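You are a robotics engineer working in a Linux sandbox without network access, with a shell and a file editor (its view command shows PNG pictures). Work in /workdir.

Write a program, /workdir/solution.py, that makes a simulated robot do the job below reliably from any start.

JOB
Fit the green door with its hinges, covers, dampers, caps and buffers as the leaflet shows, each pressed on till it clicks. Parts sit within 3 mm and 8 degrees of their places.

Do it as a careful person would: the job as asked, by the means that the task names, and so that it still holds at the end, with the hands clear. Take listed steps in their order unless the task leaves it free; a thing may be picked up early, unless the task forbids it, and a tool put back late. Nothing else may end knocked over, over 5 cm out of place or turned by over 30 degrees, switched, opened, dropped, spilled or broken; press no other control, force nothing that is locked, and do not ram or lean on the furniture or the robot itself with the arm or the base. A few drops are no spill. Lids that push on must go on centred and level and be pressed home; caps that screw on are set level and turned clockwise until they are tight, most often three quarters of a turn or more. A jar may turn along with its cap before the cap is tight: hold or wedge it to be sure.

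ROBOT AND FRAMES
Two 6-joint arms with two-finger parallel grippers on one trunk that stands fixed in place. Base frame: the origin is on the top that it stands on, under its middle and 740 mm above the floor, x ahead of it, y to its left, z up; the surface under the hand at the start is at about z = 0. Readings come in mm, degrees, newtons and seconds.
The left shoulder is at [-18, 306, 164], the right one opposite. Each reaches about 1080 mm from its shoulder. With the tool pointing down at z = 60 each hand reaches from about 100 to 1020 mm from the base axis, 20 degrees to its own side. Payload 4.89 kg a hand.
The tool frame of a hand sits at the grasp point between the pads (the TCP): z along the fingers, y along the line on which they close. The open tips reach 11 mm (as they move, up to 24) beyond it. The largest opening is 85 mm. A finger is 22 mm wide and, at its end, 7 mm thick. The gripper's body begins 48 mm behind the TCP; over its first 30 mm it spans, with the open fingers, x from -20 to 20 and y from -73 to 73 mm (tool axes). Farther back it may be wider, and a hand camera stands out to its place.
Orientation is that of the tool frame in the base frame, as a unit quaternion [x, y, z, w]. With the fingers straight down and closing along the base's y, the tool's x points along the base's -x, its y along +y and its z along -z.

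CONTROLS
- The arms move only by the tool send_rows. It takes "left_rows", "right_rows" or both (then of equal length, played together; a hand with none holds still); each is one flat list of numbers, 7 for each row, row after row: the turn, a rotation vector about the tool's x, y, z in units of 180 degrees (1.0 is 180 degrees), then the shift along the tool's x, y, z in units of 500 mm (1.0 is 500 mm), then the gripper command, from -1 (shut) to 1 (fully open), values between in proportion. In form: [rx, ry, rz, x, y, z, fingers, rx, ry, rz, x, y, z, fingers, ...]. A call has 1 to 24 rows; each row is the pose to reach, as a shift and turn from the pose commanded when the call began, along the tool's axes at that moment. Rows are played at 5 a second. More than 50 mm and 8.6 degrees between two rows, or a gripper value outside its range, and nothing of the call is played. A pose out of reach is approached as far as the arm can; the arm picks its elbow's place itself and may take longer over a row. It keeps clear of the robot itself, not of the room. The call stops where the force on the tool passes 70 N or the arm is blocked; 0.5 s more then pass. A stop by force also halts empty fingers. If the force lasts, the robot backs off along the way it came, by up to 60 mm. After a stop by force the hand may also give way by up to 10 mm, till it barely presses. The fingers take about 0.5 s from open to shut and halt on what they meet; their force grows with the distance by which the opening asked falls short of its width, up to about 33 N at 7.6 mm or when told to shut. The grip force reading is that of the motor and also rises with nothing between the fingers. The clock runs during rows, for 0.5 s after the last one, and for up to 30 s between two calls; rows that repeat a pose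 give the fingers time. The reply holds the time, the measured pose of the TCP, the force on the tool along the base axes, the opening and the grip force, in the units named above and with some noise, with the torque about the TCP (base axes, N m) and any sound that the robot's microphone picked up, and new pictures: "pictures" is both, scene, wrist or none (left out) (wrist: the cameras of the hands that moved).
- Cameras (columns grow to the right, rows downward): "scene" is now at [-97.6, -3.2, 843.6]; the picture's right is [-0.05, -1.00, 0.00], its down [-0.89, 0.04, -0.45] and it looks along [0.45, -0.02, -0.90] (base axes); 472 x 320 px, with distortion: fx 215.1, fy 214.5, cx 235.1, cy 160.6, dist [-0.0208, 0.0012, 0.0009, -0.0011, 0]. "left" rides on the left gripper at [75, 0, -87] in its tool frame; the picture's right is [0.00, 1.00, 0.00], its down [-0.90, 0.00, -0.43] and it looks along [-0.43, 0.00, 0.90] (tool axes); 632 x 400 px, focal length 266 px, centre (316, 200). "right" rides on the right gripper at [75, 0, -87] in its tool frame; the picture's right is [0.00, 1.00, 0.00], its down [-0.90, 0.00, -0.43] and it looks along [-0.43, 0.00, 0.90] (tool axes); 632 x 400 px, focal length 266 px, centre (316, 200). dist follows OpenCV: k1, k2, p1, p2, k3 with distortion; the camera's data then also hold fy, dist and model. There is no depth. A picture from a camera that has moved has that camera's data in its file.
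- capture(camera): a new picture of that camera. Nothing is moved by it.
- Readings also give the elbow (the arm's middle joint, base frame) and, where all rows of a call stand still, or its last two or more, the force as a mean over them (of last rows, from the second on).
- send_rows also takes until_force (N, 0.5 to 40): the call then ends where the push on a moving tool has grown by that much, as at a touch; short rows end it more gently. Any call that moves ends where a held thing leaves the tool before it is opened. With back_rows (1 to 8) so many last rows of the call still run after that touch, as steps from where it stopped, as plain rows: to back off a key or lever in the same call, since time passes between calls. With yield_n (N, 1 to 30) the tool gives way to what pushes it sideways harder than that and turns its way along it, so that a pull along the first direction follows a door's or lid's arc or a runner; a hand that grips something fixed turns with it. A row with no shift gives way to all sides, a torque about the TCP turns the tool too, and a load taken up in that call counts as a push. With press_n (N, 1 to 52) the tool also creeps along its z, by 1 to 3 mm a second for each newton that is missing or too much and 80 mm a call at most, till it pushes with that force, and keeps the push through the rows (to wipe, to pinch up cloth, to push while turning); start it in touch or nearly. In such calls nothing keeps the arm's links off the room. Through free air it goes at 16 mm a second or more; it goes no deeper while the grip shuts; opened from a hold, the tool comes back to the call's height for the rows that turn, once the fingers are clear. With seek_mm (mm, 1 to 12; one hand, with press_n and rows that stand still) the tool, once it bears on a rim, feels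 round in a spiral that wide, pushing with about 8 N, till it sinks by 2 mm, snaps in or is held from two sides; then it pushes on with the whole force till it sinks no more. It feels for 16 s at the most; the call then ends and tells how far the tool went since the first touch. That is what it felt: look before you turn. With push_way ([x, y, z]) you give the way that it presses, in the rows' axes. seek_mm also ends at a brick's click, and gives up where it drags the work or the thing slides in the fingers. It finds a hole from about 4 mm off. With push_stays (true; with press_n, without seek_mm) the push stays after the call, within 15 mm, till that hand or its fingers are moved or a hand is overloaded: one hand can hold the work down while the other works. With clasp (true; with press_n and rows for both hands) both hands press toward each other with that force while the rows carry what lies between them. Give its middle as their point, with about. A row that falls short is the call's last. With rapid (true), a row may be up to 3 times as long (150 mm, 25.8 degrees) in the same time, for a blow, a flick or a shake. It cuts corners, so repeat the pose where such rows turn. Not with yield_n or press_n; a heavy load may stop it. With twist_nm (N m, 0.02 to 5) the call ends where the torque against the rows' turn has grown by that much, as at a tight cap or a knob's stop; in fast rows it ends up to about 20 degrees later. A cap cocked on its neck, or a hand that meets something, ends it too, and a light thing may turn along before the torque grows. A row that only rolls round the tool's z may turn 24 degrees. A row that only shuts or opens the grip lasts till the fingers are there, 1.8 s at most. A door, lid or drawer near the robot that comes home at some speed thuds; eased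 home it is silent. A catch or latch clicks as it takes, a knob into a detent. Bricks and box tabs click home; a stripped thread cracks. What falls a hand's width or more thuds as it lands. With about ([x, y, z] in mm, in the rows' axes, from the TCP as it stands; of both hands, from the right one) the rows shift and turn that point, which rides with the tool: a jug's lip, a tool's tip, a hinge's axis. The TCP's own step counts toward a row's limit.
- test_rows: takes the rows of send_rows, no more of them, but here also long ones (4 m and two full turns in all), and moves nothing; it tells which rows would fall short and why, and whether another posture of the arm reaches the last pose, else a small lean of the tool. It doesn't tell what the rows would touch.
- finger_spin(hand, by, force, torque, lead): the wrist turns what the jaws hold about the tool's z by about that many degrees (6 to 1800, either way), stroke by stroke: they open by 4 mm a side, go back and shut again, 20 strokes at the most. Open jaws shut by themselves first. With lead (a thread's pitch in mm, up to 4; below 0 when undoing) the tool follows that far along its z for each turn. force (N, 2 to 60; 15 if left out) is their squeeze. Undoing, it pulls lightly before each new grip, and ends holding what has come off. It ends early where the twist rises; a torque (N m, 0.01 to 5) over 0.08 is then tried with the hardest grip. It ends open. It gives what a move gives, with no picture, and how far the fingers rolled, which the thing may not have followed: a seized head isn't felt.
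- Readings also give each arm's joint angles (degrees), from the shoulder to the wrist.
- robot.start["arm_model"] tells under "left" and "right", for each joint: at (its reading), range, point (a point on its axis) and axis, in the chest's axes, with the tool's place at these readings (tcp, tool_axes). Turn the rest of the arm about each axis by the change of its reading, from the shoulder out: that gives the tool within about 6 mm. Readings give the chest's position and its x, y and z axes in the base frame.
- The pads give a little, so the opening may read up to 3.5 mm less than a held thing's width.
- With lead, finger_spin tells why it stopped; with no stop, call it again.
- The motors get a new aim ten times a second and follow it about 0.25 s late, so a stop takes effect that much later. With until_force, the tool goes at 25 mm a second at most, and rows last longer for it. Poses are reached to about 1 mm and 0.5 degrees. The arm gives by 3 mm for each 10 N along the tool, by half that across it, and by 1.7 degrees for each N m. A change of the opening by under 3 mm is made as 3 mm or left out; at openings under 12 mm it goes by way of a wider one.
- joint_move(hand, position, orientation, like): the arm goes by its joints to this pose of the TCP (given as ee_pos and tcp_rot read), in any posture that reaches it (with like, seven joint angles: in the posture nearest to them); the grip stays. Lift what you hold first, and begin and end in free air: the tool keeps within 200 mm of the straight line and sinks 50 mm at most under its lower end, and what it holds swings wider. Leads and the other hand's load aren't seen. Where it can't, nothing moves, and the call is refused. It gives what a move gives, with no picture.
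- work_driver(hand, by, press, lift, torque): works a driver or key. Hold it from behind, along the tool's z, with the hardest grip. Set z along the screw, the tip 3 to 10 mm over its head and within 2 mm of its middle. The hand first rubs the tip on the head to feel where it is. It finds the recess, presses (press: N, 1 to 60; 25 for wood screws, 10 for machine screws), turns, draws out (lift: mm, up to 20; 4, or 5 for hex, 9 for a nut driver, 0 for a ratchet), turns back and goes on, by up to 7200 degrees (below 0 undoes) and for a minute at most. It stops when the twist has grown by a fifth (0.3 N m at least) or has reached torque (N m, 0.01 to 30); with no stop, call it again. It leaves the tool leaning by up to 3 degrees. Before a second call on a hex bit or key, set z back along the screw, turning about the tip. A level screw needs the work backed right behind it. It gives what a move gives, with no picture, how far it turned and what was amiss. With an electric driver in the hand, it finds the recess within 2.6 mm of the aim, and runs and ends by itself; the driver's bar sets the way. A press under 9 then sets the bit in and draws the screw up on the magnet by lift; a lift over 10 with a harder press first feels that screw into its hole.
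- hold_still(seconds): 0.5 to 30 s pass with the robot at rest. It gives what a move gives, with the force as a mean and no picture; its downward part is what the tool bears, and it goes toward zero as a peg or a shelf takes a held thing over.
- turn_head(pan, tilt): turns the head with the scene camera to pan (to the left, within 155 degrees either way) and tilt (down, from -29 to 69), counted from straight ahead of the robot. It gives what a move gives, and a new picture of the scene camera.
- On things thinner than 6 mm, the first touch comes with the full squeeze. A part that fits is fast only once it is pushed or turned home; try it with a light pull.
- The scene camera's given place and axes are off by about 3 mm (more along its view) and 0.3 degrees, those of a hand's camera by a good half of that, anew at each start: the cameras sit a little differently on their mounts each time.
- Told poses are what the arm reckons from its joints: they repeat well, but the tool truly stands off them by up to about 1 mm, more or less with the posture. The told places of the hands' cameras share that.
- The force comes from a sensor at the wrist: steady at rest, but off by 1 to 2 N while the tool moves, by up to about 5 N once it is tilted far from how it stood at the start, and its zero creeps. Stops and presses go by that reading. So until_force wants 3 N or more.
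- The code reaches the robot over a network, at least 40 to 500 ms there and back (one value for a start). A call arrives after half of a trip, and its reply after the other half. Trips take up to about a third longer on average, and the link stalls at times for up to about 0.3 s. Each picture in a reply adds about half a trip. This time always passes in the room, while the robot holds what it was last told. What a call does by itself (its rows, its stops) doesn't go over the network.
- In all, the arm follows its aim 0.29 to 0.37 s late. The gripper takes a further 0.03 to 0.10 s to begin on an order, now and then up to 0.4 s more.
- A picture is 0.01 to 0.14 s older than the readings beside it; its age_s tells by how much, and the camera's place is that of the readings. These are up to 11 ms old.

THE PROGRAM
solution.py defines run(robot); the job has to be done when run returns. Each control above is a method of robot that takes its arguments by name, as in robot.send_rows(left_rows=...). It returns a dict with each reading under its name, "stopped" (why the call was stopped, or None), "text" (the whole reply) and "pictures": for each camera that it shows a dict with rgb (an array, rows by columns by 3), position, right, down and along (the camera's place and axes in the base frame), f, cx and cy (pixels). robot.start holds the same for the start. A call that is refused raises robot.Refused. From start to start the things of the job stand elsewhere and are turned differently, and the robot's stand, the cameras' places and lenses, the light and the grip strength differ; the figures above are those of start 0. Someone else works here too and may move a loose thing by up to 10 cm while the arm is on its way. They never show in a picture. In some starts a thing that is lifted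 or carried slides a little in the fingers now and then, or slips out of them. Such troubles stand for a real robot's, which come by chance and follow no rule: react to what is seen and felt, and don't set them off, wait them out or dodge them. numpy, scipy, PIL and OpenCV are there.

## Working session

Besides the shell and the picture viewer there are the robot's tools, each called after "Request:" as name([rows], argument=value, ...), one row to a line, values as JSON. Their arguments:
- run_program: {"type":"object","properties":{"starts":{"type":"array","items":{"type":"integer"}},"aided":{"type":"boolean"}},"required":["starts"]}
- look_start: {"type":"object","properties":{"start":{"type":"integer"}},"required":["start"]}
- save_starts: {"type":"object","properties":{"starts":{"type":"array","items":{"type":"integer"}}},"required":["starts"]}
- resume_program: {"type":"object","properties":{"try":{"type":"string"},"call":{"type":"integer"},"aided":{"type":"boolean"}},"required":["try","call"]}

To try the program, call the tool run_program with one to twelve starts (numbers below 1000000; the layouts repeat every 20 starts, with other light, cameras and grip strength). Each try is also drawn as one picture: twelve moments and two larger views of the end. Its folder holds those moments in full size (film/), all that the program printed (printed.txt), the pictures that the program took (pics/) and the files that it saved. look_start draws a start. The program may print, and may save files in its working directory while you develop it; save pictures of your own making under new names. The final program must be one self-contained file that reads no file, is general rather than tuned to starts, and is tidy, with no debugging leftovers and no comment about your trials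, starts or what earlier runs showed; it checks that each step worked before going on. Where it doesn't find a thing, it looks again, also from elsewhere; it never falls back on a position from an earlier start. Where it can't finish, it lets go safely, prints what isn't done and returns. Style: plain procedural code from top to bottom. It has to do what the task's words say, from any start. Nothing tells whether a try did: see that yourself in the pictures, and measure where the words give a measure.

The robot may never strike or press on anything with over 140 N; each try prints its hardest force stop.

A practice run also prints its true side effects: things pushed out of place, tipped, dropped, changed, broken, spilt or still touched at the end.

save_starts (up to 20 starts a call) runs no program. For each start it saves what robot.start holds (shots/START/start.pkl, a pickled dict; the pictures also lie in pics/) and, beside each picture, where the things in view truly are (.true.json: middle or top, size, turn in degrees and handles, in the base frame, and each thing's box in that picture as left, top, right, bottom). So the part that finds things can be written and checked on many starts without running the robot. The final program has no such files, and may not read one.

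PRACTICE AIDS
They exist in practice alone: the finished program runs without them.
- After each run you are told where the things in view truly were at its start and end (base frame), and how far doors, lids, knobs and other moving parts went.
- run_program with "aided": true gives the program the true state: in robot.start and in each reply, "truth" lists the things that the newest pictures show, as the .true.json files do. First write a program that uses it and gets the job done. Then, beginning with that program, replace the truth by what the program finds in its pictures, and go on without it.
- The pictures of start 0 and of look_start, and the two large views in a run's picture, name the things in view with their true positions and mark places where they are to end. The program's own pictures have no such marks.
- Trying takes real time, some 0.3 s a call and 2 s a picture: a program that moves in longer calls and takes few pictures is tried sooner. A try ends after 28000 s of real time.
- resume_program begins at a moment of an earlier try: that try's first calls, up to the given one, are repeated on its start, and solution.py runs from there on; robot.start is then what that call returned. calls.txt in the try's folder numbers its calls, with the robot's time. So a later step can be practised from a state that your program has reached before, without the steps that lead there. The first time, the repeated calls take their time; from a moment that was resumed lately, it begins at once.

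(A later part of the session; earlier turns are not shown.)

View /workdir/w/a.png

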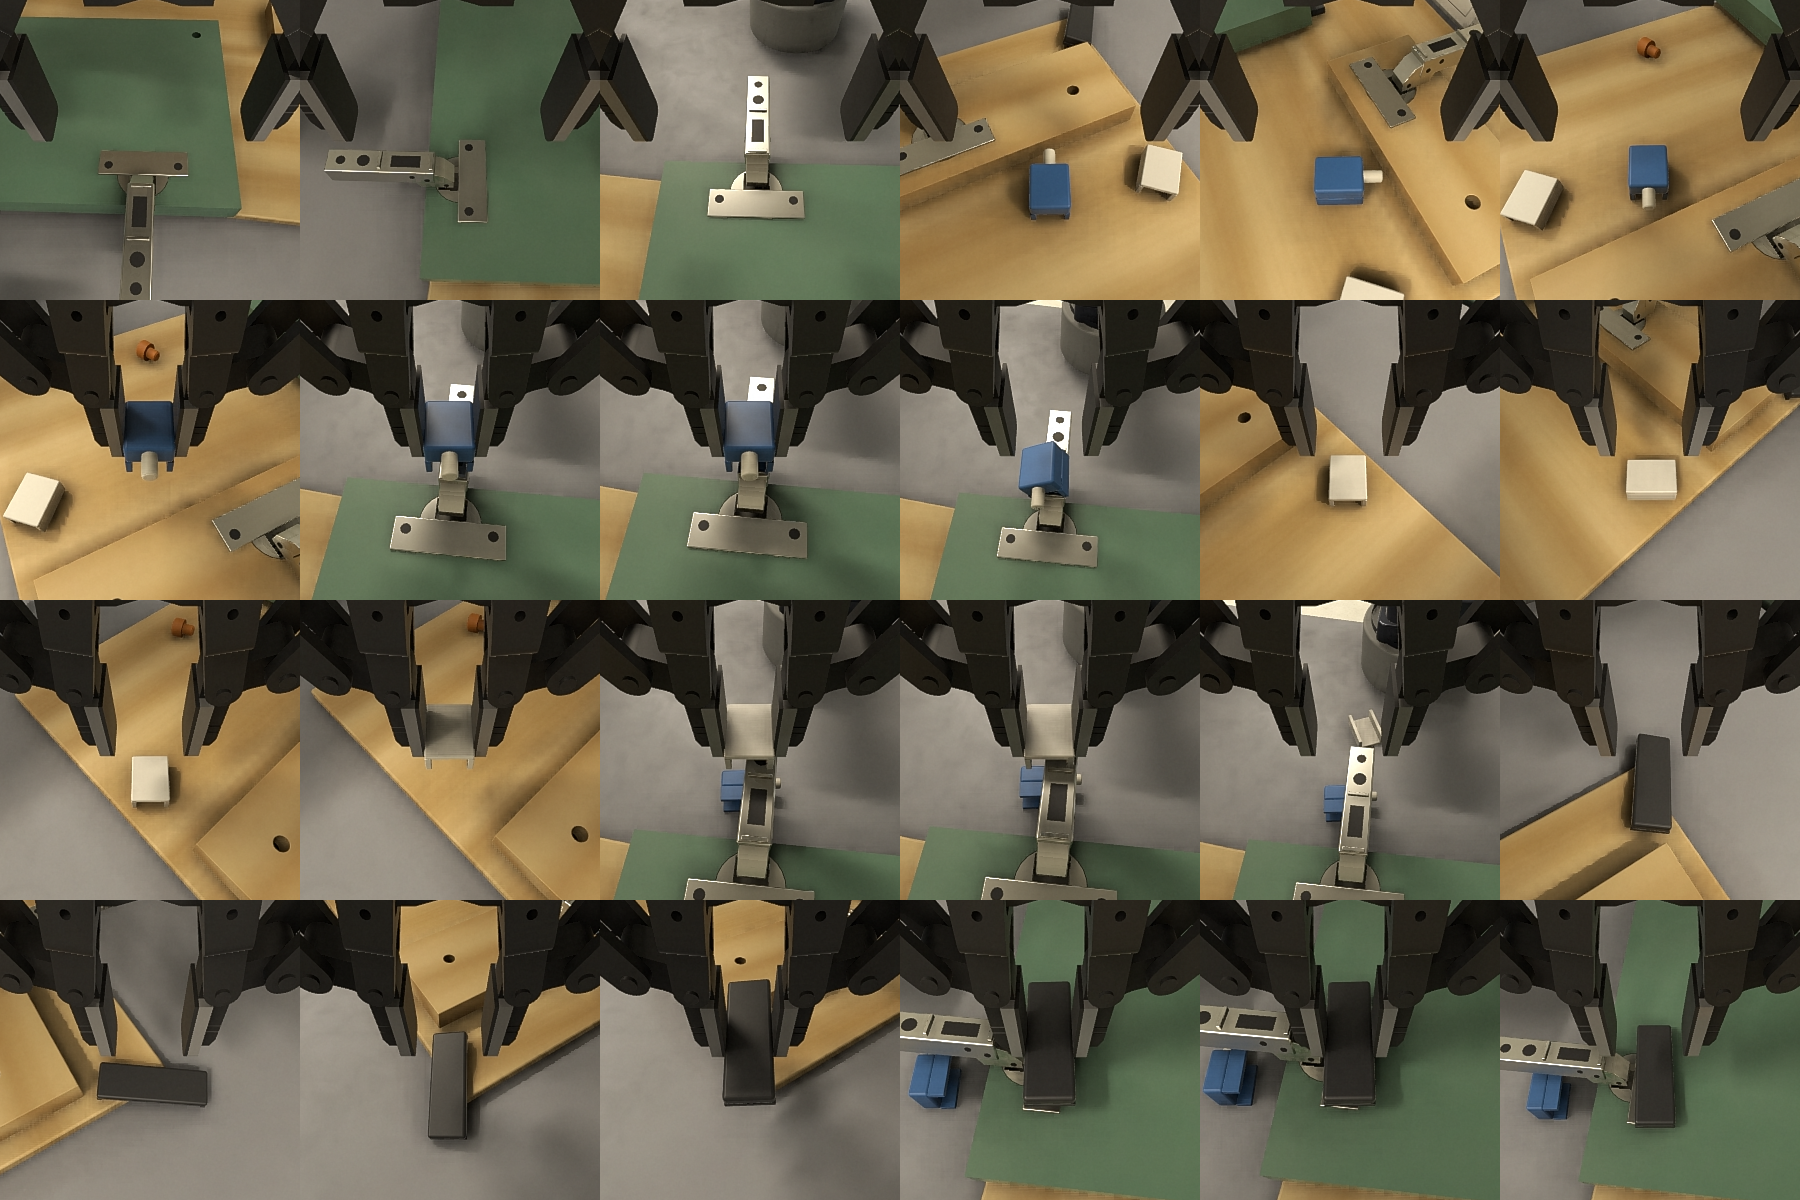

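```bash
cd /workdir; ls -la . src w runs; cat src/a_geom.py
```

```text
.:
total 52
drwxr-xr-x  8 agent agent  4096 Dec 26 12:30 .
drwxr-xr-x 22 root  root   4096 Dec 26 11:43 ..
drwxr-xr-x  2 agent agent  4096 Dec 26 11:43 pics
drwxr-xr-x  8 agent agent  4096 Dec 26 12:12 runs
drwxr-xr-x 22 agent agent  4096 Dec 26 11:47 shots
-rw-r--r--  1 agent agent 15018 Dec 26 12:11 solution.py
drwxr-xr-x  2 agent agent  4096 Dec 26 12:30 src
drwxr-xr-x  3 agent agent  4096 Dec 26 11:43 start0
drwxr-xr-x  2 agent agent  4096 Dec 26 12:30 w

runs:
total 32
drwxr-xr-x 8 agent agent 4096 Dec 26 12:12 .
drwxr-xr-x 8 agent agent 4096 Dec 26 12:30 ..
drwxr-xr-x 3 agent agent 4096 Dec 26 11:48 002_start1
drwxr-xr-x 4 agent agent 4096 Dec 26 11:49 003_start3
drwxr-xr-x 4 agent agent 4096 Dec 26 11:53 004_start3
drwxr-xr-x 4 agent agent 4096 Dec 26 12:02 005_start5
drwxr-xr-x 4 agent agent 4096 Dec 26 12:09 006_start5
drwxr-xr-x 4 agent agent 4096 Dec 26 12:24 007_start5

src:
total 40
drwxr-xr-x 2 agent agent  4096 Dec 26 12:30 .
drwxr-xr-x 8 agent agent  4096 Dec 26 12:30 ..
-rw-r--r-- 1 agent agent  4282 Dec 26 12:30 a_geom.py
-rw-r--r-- 1 agent agent  7066 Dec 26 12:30 b_models.py
-rw-r--r-- 1 agent agent 13653 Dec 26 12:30 c_arm.py

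w:
total 9128
drwxr-xr-x 2 agent agent    4096 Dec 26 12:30 .
drwxr-xr-x 8 agent agent    4096 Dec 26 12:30 ..
-rw-r--r-- 1 agent agent 2441928 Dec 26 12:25 a.png
-rw-r--r-- 1 agent agent 2052547 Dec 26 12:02 b.png
-rw-r--r-- 1 agent agent     184 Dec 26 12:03 c5.npy
-rw-r--r-- 1 agent agent     184 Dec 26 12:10 c5f.npy
-rw-r--r-- 1 agent agent    8094 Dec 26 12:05 f0.py
-rw-r--r-- 1 agent agent    6560 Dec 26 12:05 fit0.py
-rw-r--r-- 1 agent agent    1534 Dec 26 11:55 k.py
-rw-r--r-- 1 agent agent    2251 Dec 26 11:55 kin.py
-rw-r--r-- 1 agent agent    1871 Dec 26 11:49 lib0.py
-rw-r--r-- 1 agent agent    4815 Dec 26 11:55 lib1.py
-rw-r--r-- 1 agent agent   12562 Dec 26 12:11 lib2.py
-rw-r--r-- 1 agent agent    1669 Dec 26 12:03 m1.py
-rw-r--r-- 1 agent agent     868 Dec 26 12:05 m2.py
-rw-r--r-- 1 agent agent     735 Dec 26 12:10 m3.py
-rw-r--r-- 1 agent agent    1010 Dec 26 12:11 m4.py
-rw-r--r-- 1 agent agent    2304 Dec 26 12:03 meas.py
-rw-r--r-- 1 agent agent     459 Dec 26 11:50 mont.py
-rw-r--r-- 1 agent agent 2372107 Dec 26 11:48 scenes0.png
-rw-r--r-- 1 agent agent 2367354 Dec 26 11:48 scenes1.png
-rw-r--r-- 1 agent agent     505 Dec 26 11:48 sum.py
-rw-r--r-- 1 agent agent    1545 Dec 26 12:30 t1.py
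"""Fit a cupboard door with its hinges, covers, dampers, caps and buffers.

Lengths are in mm, angles in degrees, forces in newtons. A pose is a 4 x 4 matrix. A box is a
4 x 4 matrix that maps the cube from -1 to 1 onto it.
"""
import itertools
import math
from types import SimpleNamespace

import cv2
import numpy as np
from numpy.linalg import inv, norm
from scipy.optimize import linprog
from scipy.spatial import ConvexHull
from scipy.spatial.transform import Rotation

X, Y, Z = 0, 1, 2
HANDS = ("left", "right")
OTHER = {"left": "right", "right": "left"}
W = SimpleNamespace()       # all that is known of the robot and the scene


class Setback(Exception):
    """A step did not work out; it may be tried again."""


# ---------------------------------------------------------------- geometry

def turn(axis, degrees):
    a = np.radians(degrees)
    i, j = (axis + 1) % 3, (axis + 2) % 3
    T = np.zeros(np.shape(a) + (4, 4))
    T[..., axis, axis] = T[..., 3, 3] = 1
    T[..., i, i] = T[..., j, j] = np.cos(a)
    T[..., j, i] = np.sin(a)
    T[..., i, j] = -np.sin(a)
    return T


def shift(x, y, z):
    T = np.eye(4)
    T[:3, 3] = x, y, z
    return T


def spin(vector):
    T = np.eye(4)
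    T[:3, :3] = Rotation.from_rotvec(vector, degrees=True).as_matrix()
    return T


def rotation_vector(T):
    return Rotation.from_matrix(T[..., :3, :3]).as_rotvec(degrees=True)


def put(T, points):
    return np.asarray(points, float) @ T[:3, :3].T + T[:3, 3]


def unit(v):
    return v / (norm(v, axis=-1, keepdims=True) + 1e-12)


def angle(a, b):
    return math.degrees(math.acos(np.clip(unit(np.asarray(a, float)) @ unit(np.asarray(b, float)), -1, 1)))


def heading(T):
    return math.degrees(math.atan2(T[1, 0], T[0, 0]))


def apart(A, B):
    """Distance and angle between two poses."""
    return norm(A[:3, 3] - B[:3, 3]), norm(rotation_vector(inv(A) @ B))


def box(x0, x1, y0, y1, z0, z1):
    return shift((x0 + x1) / 2, (y0 + y1) / 2, (z0 + z1) / 2) @ np.diag(
        [abs(x1 - x0) / 2, abs(y1 - y0) / 2, abs(z1 - z0) / 2, 1])


CUBE = np.array(list(itertools.product((-1.0, 1.0), repeat=3)))
NO_BOXES = np.zeros((0, 4, 4))
DOWN = np.diag([-1.0, 1, -1, 1])        # the tool with its fingers straight down
UP = np.array([0.0, 0, 1])


def corners(boxes):
    return CUBE @ boxes[..., :3, :3].swapaxes(-1, -2) + boxes[..., None, :3, 3]


def point_gaps(points, boxes):
    """Distance of each point from each box, negative inside."""
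    half = norm(boxes[:, :3, :3], axis=1)
    axes = (boxes[:, :3, :3] / half[:, None]).transpose(1, 0, 2)
    local = (points @ axes.reshape(3, -1)).reshape(points.shape[:-1] + half.shape)
    out = np.abs(local - np.einsum("mi,imj->mj", boxes[:, :3, 3], axes)) - half
    over = np.maximum(out, 0)
    return np.sqrt(np.einsum("...i,...i", over, over)) + np.minimum(out.max(-1), 0)


def box_gap(A, B, far=25.0):
    """The least gap between two sets of boxes (by separating axes), up to `far`."""
    if not len(A) or not len(B):
        return far
    radius = norm(A[:, :3, :3], axis=(1, 2))
    i, j = np.nonzero(point_gaps(A[:, :3, 3], B) < radius[:, None] + far)
    if not len(i):
        return far
    a, b = A[i, :3, :3], B[j, :3, :3]
    ea, eb = a.swapaxes(1, 2), b.swapaxes(1, 2)
    axes = unit(np.concatenate([ea, eb, np.cross(ea[:, :, None], eb[:, None]).reshape(-1, 9, 3)], 1))
    gap = (np.abs(axes @ (A[i, :3, 3:] - B[j, :3, 3:]))[..., 0]
           - np.abs(axes @ a).sum(2) - np.abs(axes @ b).sum(2))
    return min(far, np.where(norm(axes, axis=2) > 0.99, gap, -np.inf).max(1).min())


def behind_boxes(points, eye, boxes):
    """Which of the points are hidden from the eye by one of the boxes."""
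    if not len(boxes) or not len(points):
        return np.zeros(len(points), bool)
    middle = points.mean(0)
    line = eye + np.linspace(0, 1, 12)[:, None] * (middle - eye)
    slack = norm(points - middle, axis=1).max() + norm(middle - eye) / 20
    back = inv(boxes[point_gaps(line, boxes).min(0) < slack])
    start = (back[:, :3, :3] @ eye + back[:, :3, 3])[:, None]
    way = (points - eye) @ back[:, :3, :3].swapaxes(1, 2) + 1e-12
    a, b = (-1 - start) / way, (1 - start) / way
    return (np.maximum(np.minimum(a, b).max(2), 0) < np.minimum(np.maximum(a, b).min(2), 1)).any(0)
```

```bash
cd /workdir; cat src/b_models.py; cat src/c_arm.py
```

```text
# ---------------------------------------------------------------- shapes of the things

def solid(points, rounding=0.0):
    points = np.array(points, float)
    hull = ConvexHull(points)
    low, high = points.min(0), points.max(0)
    return SimpleNamespace(points=points, hull=hull, rounding=rounding,
                           planes=np.unique(hull.equations.round(5) + 0.0, axis=0),
                           box=box(low[X], high[X], low[Y], high[Y], low[Z], high[Z]))


def block(x0, x1, y0, y1, z0, z1, rounding=0.0):
    return solid(itertools.product((x0, x1), (y0, y1), (z0, z1)), rounding)


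def circle(radius, count):
    a = np.arange(count) * 2 * np.pi / count
    return radius * np.c_[np.cos(a), np.sin(a)]


def peg(x, y, z0, z1, r0, r1, count=20, rounding=0.0):
    return solid([(x + a, y + b, z) for z, r in ((z0, r0), (z1, r1)) for a, b in circle(r, count)], rounding)


def prism(outline, half_width):
    return solid([(x, y, z) for x, z in outline for y in (-half_width, half_width)])


def disc(x, y, z, radius, count=12):
    """Outline of a round mark, as a polygon whose sides have their middles on the circle."""
    return np.c_[circle(radius / math.cos(math.pi / count), count) + (x, y), np.full(count, z)]


def within(solids, points):
    inside = np.zeros(len(points), bool)
    for s in solids:
        inside |= (points @ s.planes[:, :3].T + s.planes[:, 3]).max(1) < 0
    return inside


SHARP, SMOOTH, SPOT, RIM = 0, 1, 2, 3


def make_model(solids, spots=(), rims=(), step=1.5):
    """A shape with points along all edges that a camera may see; spots are dark, rims of any shade."""
    rows = []

    def along(a, b):
        count = max(1, round(norm(b - a) / step))
        return a + np.outer((np.arange(count) + 0.5) / count, b - a)

    for s in solids:
        for i, triangle in enumerate(s.hull.simplices):
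            for k, j in enumerate(s.hull.neighbors[i]):
                n1, n2 = s.hull.equations[i, :3], s.hull.equations[j, :3]
                if j < i or n1 @ n2 > 0.9999:
                    continue
                a, b = s.points[np.delete(triangle, k)]
                points = along(a, b)
                for p, q in ((n1, n2), (n2, n1)):
                    points = points[~within(solids, points + 0.2 * unit(p - q * (p @ q)) - 0.02 * q)]
                style = (SHARP, s.rounding) if n1 @ n2 < 0.8 else (SMOOTH, 0)
                rows += [np.r_[p, unit(b - a), n1, n2, style] for p in points]
    for outlines, style in ((spots, SPOT), (rims, RIM)):
        for outline in outlines:
            for a, b in zip(outline, np.roll(outline, -1, 0)):
                rows += [np.r_[p, unit(b - a), UP, UP, style, 0] for p in along(a, b)]
    rows = np.array(rows)
    points = np.concatenate([s.points for s in solids])
    middle = (points.min(0) + points.max(0)) / 2
    return SimpleNamespace(solids=solids, boxes=np.array([s.box for s in solids]), points=points, middle=middle,
                           radius=norm(points - middle, axis=1).max(), at=rows[:, :3], along=rows[:, 3:6],
                           n1=rows[:, 6:9], n2=rows[:, 9:12], style=rows[:, 12], rounding=rows[:, 13:])


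# The door and the board have their long sides along x. The door's origin is on its top, the board's on the
# table. A hinge's origin is the middle of its cup, level with the door's top; its arm runs along x.
DOOR_THICKNESS, BOARD_TOP, STRIP_TOP, JIG_TOP = 19.0, 9.0, 15.0, 25.0
CUPS = [shift(x, 72.5, 0) @ turn(Z, 90) for x in (-115, 115)]
BUFFER_HOLES = [shift(x, -73, 0) for x in (-158, 158)]
JIG_BORES = [shift(x, 54.6, JIG_TOP) @ turn(Z, 90) for x in (-258, 258)]
HINGE_DOTS = [(-6, -24, 2, 2.85), (-6, 24, 2, 2.85), (60, 0, 22, 3.95), (74, 0, 22, 2.9)]
HINGE_SLOT = np.array([(25, -4, 22), (43, -4, 22), (43, 4, 22), (25, 4, 22.0)])

MODELS = {
    "door": make_model(
        [block(-180, 180, -95, 95, -DOOR_THICKNESS, 0)],
        [disc(*put(cup, (-6, y, 0)), 4) for cup in CUPS for y in (-24, 24)]
        + [disc(*hole[:3, 3], 4) for hole in BUFFER_HOLES],
        [disc(*cup[:3, 3], 17.6, 32) for cup in CUPS], step=6),
    "board": make_model(
        [block(-400, 400, -150, 150, 0, BOARD_TOP)]
        + [block(s * 100, s * 130, -120, 50, BOARD_TOP, STRIP_TOP) for s in (-1, 1)]
        + [block(s * 225, s * 385, 25, 95, BOARD_TOP, JIG_TOP) for s in (-1, 1)],
        [disc(*put(bore, (-6, y, 0)), 4) for bore in JIG_BORES for y in (-24, 24)],
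        [disc(*bore[:3, 3], 17.8, 24) for bore in JIG_BORES], step=8),
    "hinge": make_model(
        [block(-18, 1, -31, 31, 0, 2), block(17, 83, -8, 8, 8, 22, 0.7), peg(0, 0, -11, 0, 17.2, 17.2, 24),
         peg(-6, -24, -9, 0, 3.8, 3.8, 12), peg(-6, 24, -9, 0, 3.8, 3.8, 12),
         prism([(4.5, 1), (4.5, 7), (7, 12.5), (11, 17), (17, 19.5), (17, 1)], 7.2),
         prism([(17, 1), (26, 1), (29.5, 8), (17, 8)], 7.2)],
        [disc(*dot) for dot in HINGE_DOTS] + [HINGE_SLOT], step=2),
    "cover": make_model(
        [block(-11.5, 11.5, -34.5, 34.5, -2, 4, 1.0),
         block(-11.5, 11.5, -34.5, -31.5, -4, -2), block(-11.5, 11.5, 31.5, 34.5, -4, -2)]),
    "damper": make_model(
        [block(-14, 14, -11.5, 11.5, -1.5, 10.5, 1.2),
         block(-14, 14, -11.5, -8.5, -10.5, -1.5), block(-14, 14, 8.5, 11.5, -10.5, -1.5),
         solid([(x, a, 4.5 + b) for x in (-25, -14) for a, b in circle(3.5, 16)])]),
    "cap": make_model(
        [block(-15, 15, -11.2, 11.2, 3, 6, 0.5), block(-15, 15, -11.2, -8.4, -6, 3), block(-15, 15, 8.4, 11.2, -6, 3)]),
    "buffer": make_model([peg(0, 0, 0, 9, 7, 6.5), peg(0, 0, -9, 0, 3.8, 3.8)]),
}

# What stands round the board, in the board's axes.
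LEAFLET = shift(0, 165, 0) @ turn(X, -28.7) @ box(-212, 212, 0, 10, 0, 305)
SURROUNDINGS = np.array([
    box(-700, 1500, -450, 400, -100, 0),        # table
    LEAFLET, box(-212, 212, 260, 400, 0, 170),  # leaflet and its stand
    box(-700, 1500, 365, 600, 0, 1200),         # wall behind
    box(-800, -590, -1200, 400, 0, 1200),       # wall to the left
    box(-700, 1500, 105, 400, 620, 1200), box(-700, 1500, 240, 400, 480, 620),      # shelf and its brackets
    box(545, 1500, -340, 400, 0, 60), box(680, 1500, -340, 400, 0, 170),            # the next bench
    box(620, 1500, 85, 400, 0, 130), box(620, 1500, 150, 400, 0, 275),              # and its leaflet
])
HEAD_POST = np.array([box(-50, 50, -50, 50, 0, 70), box(-110, 80, -30, 30, 65, 110),
                      shift(-2, 0, 100) @ turn(Y, -9) @ box(-26, 26, -26, 26, 0, 700),
                      box(-220, -40, -90, 90, 740, 950)])


def fixed_boxes():
    return np.concatenate([W.board @ SURROUNDINGS, HEAD_POST, W.board @ MODELS["board"].boxes])


def scene_boxes(without=()):
    """Boxes round all that stands on or by the table, but for the parts named."""
    boxes = [fixed_boxes()]
    if W.door is not None:
        boxes.append(W.door @ MODELS["door"].boxes)
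    for part in W.parts:
        if part.pose is not None and not any(part is p for p in without):
            boxes.append(part.pose @ MODELS[part.kind].boxes)
    return np.concatenate(boxes)


# ---------------------------------------------------------------- the arms

# The left arm; the right one is its mirror image.
SHOULDER = np.array([60.0, 420, 164])
UPPER_ARM, FOREARM, SIDE_STEP, WRIST, TOOL = 425.0, 392.0, 134.0, 100.0, 242.0
JOINT_LOW = np.array([-100.0, -75, 12, -20, 22, -171])
JOINT_HIGH = np.array([150.0, 105, 160, 265, 158, 171])
MIRROR = np.diag([1.0, -1, 1, 1])
CAMERA = shift(75, 0, -86.7) @ turn(Y, -25.5) @ turn(Z, 90)
FULL_OPEN = 85.0

# Balls round each link: their middles in the link's frame, and their radii.
LINK_BALLS = [
    [(0, 0, -150, 78), (0, 0, -100, 62), (0, 0, -50, 61), (0, 0, 5, 61)] + [(0, -s, 0, 61) for s in (50, 100, 155)],
    [(0, -138, z, 52) for z in range(50, 400, 45)] + [(0, -s, UPPER_ARM, 58) for s in (7, 55, 105, 150)],
    [(0, -7, z, 42) for z in range(70, 380, 38)] + [(0, -s, FOREARM, 43) for s in (-15, 20, 60, 100)],
    [(x, 0, 0, 43) for x in (-12, 25, 65, 105)],
    [(0, 0, z, 42) for z in (-262, -225, -195, -165, -140, -118)],
]
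RADII = np.array([ball[3] for link in LINK_BALLS for ball in link], float)
LINK_OF = np.array([i for i, link in enumerate(LINK_BALLS) for _ in link])


def tip_reach(opening):
    """How far the fingertips stand beyond the tool's origin."""
    return math.sqrt(57.15 ** 2 - (opening / 2 - 5.35) ** 2) - 32.7


def gripper_boxes(opening):
    half, tip = opening / 2, tip_reach(opening)

    def link(y0, z0, y1, z1, thickness, width):
        length = math.hypot(y1 - y0, z1 - z0)
        return shift(0, y0, z0) @ turn(X, math.degrees(math.atan2(y0 - y1, z1 - z0))) @ box(
            -width / 2, width / 2, -thickness / 2, thickness / 2, -5, length + 5)

    elbow = np.interp(opening, (0, 23, 50, 85), (54, 58, 61, 63)), np.interp(opening, (0, 85), (-62, -85))
    finger = np.array([
        box(-11, 11, half, half + 6.5, tip - 38, tip), box(-10.5, 10.5, half + 6.5, half + 13, tip - 38, tip - 6),
        box(-14, 14, half + 1, half + 31, tip - 52, tip - 38),
        link(half + 25, tip - 47, *elbow, 14, 26), link(half + 7.5, tip - 48, 13, -80, 12, 39)])
    body = [box(-16, 16, -42, 42, -102, -47), box(-36, 36, -36, 36, -156, -102), box(-57, -30, -18, 18, -119, -81),
            box(61, 96, -16, 16, -114, -82), box(36, 66, -8, 8, -126, -102)]
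    return np.concatenate([finger, turn(Z, 180) @ finger, body])


def hand_balls(opening, load=None):
    """Balls round the gripper and the part that it carries, in the tool's frame."""
    half, tip = opening / 2, tip_reach(opening)
    balls = [(0, 0, -75, 36), (78, 0, -98, 26), (48, 0, -114, 16), (-43, 0, -100, 28)]
    for side in (-1, 1):
        balls += [(0, side * 48, -70, 27), (0, side * (half + 17), tip - 48, 24),
                  (0, side * (half + 6), tip - 24, 15), (0, side * (half + 4), tip - 7, 14)]
    if load is not None:
        m = MODELS[load.kind]
        cells = np.floor((m.at - m.middle) / 24 + 0.5)
        for cell in np.unique(cells, axis=0):
            points = m.at[(cells == cell).all(1)]
            middle = (points.min(0) + points.max(0)) / 2
            balls.append((*put(load.in_hand, middle), norm(points - middle, axis=1).max()))
    return np.array(balls)


def link_frames(hand, q):
    q = np.asarray(q, float)
    base = shift(*SHOULDER) @ turn(Z, -q[..., 0])
    upper = base @ turn(Y, q[..., 1])
    fore = upper @ shift(0, 0, UPPER_ARM) @ turn(Y, q[..., 2])
    wrist = fore @ shift(0, -SIDE_STEP, FOREARM) @ turn(Y, -q[..., 3])
    tool = wrist @ shift(WRIST, 0, 0) @ turn(X, q[..., 4] - 90) @ turn(Z, q[..., 5]) @ DOWN @ shift(0, 0, TOOL)
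    frames = [base, upper, fore, wrist, tool]
    return frames if hand == "left" else [MIRROR @ f for f in frames[:4]] + [MIRROR @ tool @ MIRROR]


def solve_arm(hand, T, limits=True):
    """The joint angles for a tool pose, or None."""
    if hand == "right":
        T = MIRROR @ T @ MIRROR
    wrist = T[:3, 3] - TOOL * T[:3, Z] - SHOULDER
    out = math.hypot(wrist[X], wrist[Y])
    if out < SIDE_STEP + (30 if limits else 0):
        return None
    swing = -math.degrees(math.atan2(wrist[Y], wrist[X]) + math.asin(SIDE_STEP / out))
    M = turn(Z, swing) @ T @ DOWN
    pitch = math.atan2(M[0, 2], M[2, 2])
    x = math.sqrt(out ** 2 - SIDE_STEP ** 2) - WRIST * math.cos(pitch)
    z = wrist[Z] + WRIST * math.sin(pitch)
    c = (x * x + z * z - UPPER_ARM ** 2 - FOREARM ** 2) / (2 * UPPER_ARM * FOREARM)
    if abs(c) > 1:
        return None
    elbow = math.acos(c)
    lift = math.atan2(x, z) - math.atan2(FOREARM * math.sin(elbow), UPPER_ARM + FOREARM * c)
    q = np.r_[swing, np.degrees([lift, elbow, lift + elbow - pitch, math.acos(np.clip(M[1, 2], -1, 1)),
                                 math.atan2(M[1, 0], M[1, 1])])]
    if q[0] < JOINT_LOW[0] - 30:
        q[0] += 360
    return q if not limits or ((q > JOINT_LOW) & (q < JOINT_HIGH)).all() else None


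def arm_balls(hand, q, extra):
    """Middles and radii of the balls round an arm and its hand, for one or many postures."""
    frames = link_frames(hand, q)
    local = [np.array(link, float) for link in LINK_BALLS] + [extra]
    middles = [b[:, :3] @ f[..., :3, :3].swapaxes(-1, -2) + f[..., None, :3, 3]
               for b, f in zip(local, frames + frames[-1:])]
    return np.concatenate(middles, -2), np.r_[RADII, extra[:, 3]]


def ball_gap(a, ra, b, rb):
    squares = (a * a).sum(-1)[..., None] + (b * b).sum(-1)[..., None, :] - 2 * a @ b.swapaxes(-1, -2)
    return (np.sqrt(np.maximum(squares, 0)) - ra[:, None] - rb).min((-1, -2))


def arm_gap(hand, q, extra, boxes, other=None, hand_too=True):
    """The least gap of an arm from the boxes, from itself and from the other arm's balls."""
    middles, radii = arm_balls(hand, q, extra)
    link = np.r_[LINK_OF, np.full(len(extra), 5)]
    moving = (link > 0) & ((link < 5) | hand_too)
    gap = (point_gaps(middles[..., moving, :], boxes).min(-1) - radii[moving]).min(-1)
    for near, far in ((link <= 1, link >= 3), (link == 2, link == 5)):
        gap = np.minimum(gap, ball_gap(middles[..., near, :], radii[near], middles[..., far, :], radii[far]))
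    if other is not None:
        gap = np.minimum(gap, ball_gap(middles, radii, *other) - 8)
    return gap


def tool_pose(hand):
    T = shift(*W.reading[hand + "_ee_pos"])
    T[:3, :3] = Rotation.from_quat(W.reading[hand + "_tcp_rot"]).as_matrix()
    return T


def posture(hand):
    q = solve_arm(hand, tool_pose(hand), limits=False)
    read = np.delete(W.reading[hand + "_joint angles"], 2)
    return read if q is None or np.abs(q - read).max() > 5 else q


def opening(hand):
    return W.reading[hand + "_opening"]


def standing_balls(hand):
    return arm_balls(hand, posture(hand), hand_balls(opening(hand), W.load[hand]))


def base_balls(hand):
    """The part of an arm that stays where it is, however the arm moves."""
    middles, radii = arm_balls(hand, np.zeros(6), hand_balls(0))
    return middles[:4], radii[:4]


# ---------------------------------------------------------------- moving

def note(reading):
    W.reading = {**W.reading, "heard": None, **reading}
    W.snaps += str(reading.get("heard")).count("snap") + str(reading.get("heard")).count("click")
    return W.reading


def play(hand, poses, **options):
    """Send the poses as rows. Tells why the hand was stopped, if it was."""
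    poses = list(poses)
    while poses:
        back, rows = inv(tool_pose(hand)), []
        while poses and len(rows) < 24 * 7:
            step = back @ poses[0]
            vector = rotation_vector(step)
            if rows and norm(vector) > 150:
                break
            rows += [*vector / 180, *step[:3, 3] / 500, W.grip[hand] / FULL_OPEN * 2 - 1]
            poses.pop(0)
        stopped = note(W.robot.send_rows(**{hand + "_rows": [float(v) for v in rows]}, **options))["stopped"]
        if stopped:
            return stopped
    return None


def line(start, goal, step=30.0):
    distance, degrees = apart(start, goal)
    count = max(1, math.ceil(distance / step), math.ceil(degrees / 7))
    vector, way = rotation_vector(inv(start) @ goal), goal[:3, 3] - start[:3, 3]
    return [shift(*way * k / count) @ start @ spin(vector * k / count) for k in range(1, count + 1)]


def slide(hand, goal, step=30.0, rest=0, **options):
    """Move the tool in a straight line."""
    return play(hand, line(tool_pose(hand), goal, step) + [goal] * rest, **options)


def settle(hand, goal, tolerance=0.3):
    """Take out what is left of the error at a pose."""
    for _ in range(3):
        distance, degrees = apart(tool_pose(hand), goal)
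        if distance < tolerance and degrees < 0.4:
            return
        slide(hand, goal, rest=1)


def set_fingers(hand, width, rows=2):
    W.grip[hand] = min(max(width, 0.0), FULL_OPEN)
    play(hand, [tool_pose(hand)] * rows)


def between(a, b, step=3.0):
    count = max(1, math.ceil(np.abs((b - a) * (1.5, 1.5, 1.3, 1, 1, 0.5)).max() / step))
    return a + np.outer(np.arange(1, count + 1) / count, b - a)


def find_path(hand, start, goal, extra, boxes, other):
    """Postures with free straight ways between them: direct, over the top, or by two random trees."""
    ends = arm_gap(hand, np.array([start, goal]), extra, boxes, other)
    end_tips = link_frames(hand, np.array([start, goal]))[-1][:, :3, 3]

    def free(a, b):
        q = between(a, b)
        from_ends = norm(link_frames(hand, q)[-1][:, None, :3, 3] - end_tips, axis=2)
        wanted = np.minimum(14, (ends - 2 + 0.12 * from_ends).min(1))
        return (arm_gap(hand, q, extra, boxes, other) > wanted).all()

    def shortened(path):
        short = [path[0]]
        while len(path) > 1:
            k = next((k for k in range(len(path) - 1, 1, -1) if free(path[0], path[k])), 1)
            short.append(path[k])
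            path = path[k:]
        return short

    for rise in (0, 30, 70, 130, 200):
        high = [solve_arm(hand, shift(0, 0, rise) @ link_frames(hand, q)[-1]) for q in (start, goal)]
        path = [start, *(q for q in high if rise and q is not None), goal]
        if all(free(a, b) for a, b in zip(path, path[1:])):
            return shortened(path)
    low = np.maximum(np.minimum(start, goal) - (50, 45, 45, 60, 45, 40), JOINT_LOW)
    high = np.minimum(np.maximum(start, goal) + (50, 20, 40, 60, 45, 40), JOINT_HIGH)
    trees = [[[start]], [[goal]]]
    for k in range(1500):
        aim = W.random.uniform(low, high)
        for tree in trees[k % 2], trees[1 - k % 2]:
            branch = min(tree, key=lambda b: norm(b[-1] - aim))
            if tree is trees[k % 2]:
                aim = branch[-1] + (aim - branch[-1]) * min(1, W.random.uniform(8, 45) / norm(aim - branch[-1]))
            if not free(branch[-1], aim):
                break
            tree.append(branch + [aim])
        else:
            return shortened(trees[0][-1] + trees[1][-1][-2::-1])
    return None


def travel(hand, goal, width=None):
    """Bring an arm to a posture through free air; the other arm makes way unless it holds the door."""
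    width = W.grip[hand] if width is None else width
    extra = hand_balls(opening(hand), W.load[hand])
    if W.load[hand] is None:
        extra = np.concatenate([extra, hand_balls(width)[4:]])
    boxes = scene_boxes()
    make_way(OTHER[hand], arm_balls(hand, goal, extra))
    path = find_path(hand, posture(hand), goal, extra, boxes, standing_balls(OTHER[hand]))
    if path is None and W.holder is None:
        alone = find_path(hand, posture(hand), goal, extra, boxes, base_balls(OTHER[hand]))
        if alone is not None:
            way = np.concatenate([between(a, b, 12) for a, b in zip(alone, alone[1:])])
            middles, radii = arm_balls(hand, way, extra)
            make_way(OTHER[hand], (middles.reshape(-1, 3), np.tile(radii, len(way))))
            path = find_path(hand, posture(hand), goal, extra, boxes, standing_balls(OTHER[hand]))
    if path is None:
        raise Setback(f"the {hand} arm finds no free way")
    W.grip[hand] = width
    follow(hand, path)


def follow(hand, path):
    poses = []
    for a, b in zip(path, path[1:]):
        for step in (8, 6, 4.5, 3.5, 2.5, 1.5, 0.8):
            piece = link_frames(hand, np.vstack([a, between(a, b, step)]))[-1]
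            moves = inv(piece[:-1]) @ piece[1:]
            if norm(moves[:, :3, 3], axis=1).max() < 45 and norm(rotation_vector(moves), axis=1).max() < 8:
                break
        poses += list(piece[1:])
    stopped = play(hand, poses)
    if stopped or apart(tool_pose(hand), poses[-1])[0] > 12:
        raise Setback(f"the {hand} arm did not get where it was sent: {stopped}")


RESTS = [np.array([swing, lift, elbow, lift + elbow, 90, 0.0])
         for swing in (-25, -10, 10, 35, 60, 100, 135) for lift, elbow in ((-5, 110), (-25, 120), (-40, 135))]


def make_way(hand, balls, room=30):
    """Put an idle arm to rest where it is clear of these balls."""
    if hand == W.holder or ball_gap(*standing_balls(hand), *balls) > room - 8:
        return
    start, boxes, other = posture(hand), scene_boxes(), standing_balls(OTHER[hand])
    extra = hand_balls(opening(hand), W.load[hand])
    rests = np.array([np.r_[rest[:5], start[5]] for rest in RESTS]).clip(JOINT_LOW, JOINT_HIGH)
    gaps = ball_gap(*arm_balls(hand, rests, extra), *balls)
    costs = np.abs(rests - start).max(1) + 20 * np.maximum(room - gaps, 0) + 0.4 * np.maximum(150 - gaps, 0)
    usable = (arm_gap(hand, rests, extra, boxes, other) > 14) & (gaps > ball_gap(*standing_balls(hand), *balls) + 3)
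    for rest in rests[usable][np.argsort(costs[usable])][:4]:
        path = find_path(hand, start, rest, extra, boxes, other)
        if path is not None:
            return follow(hand, path)
```

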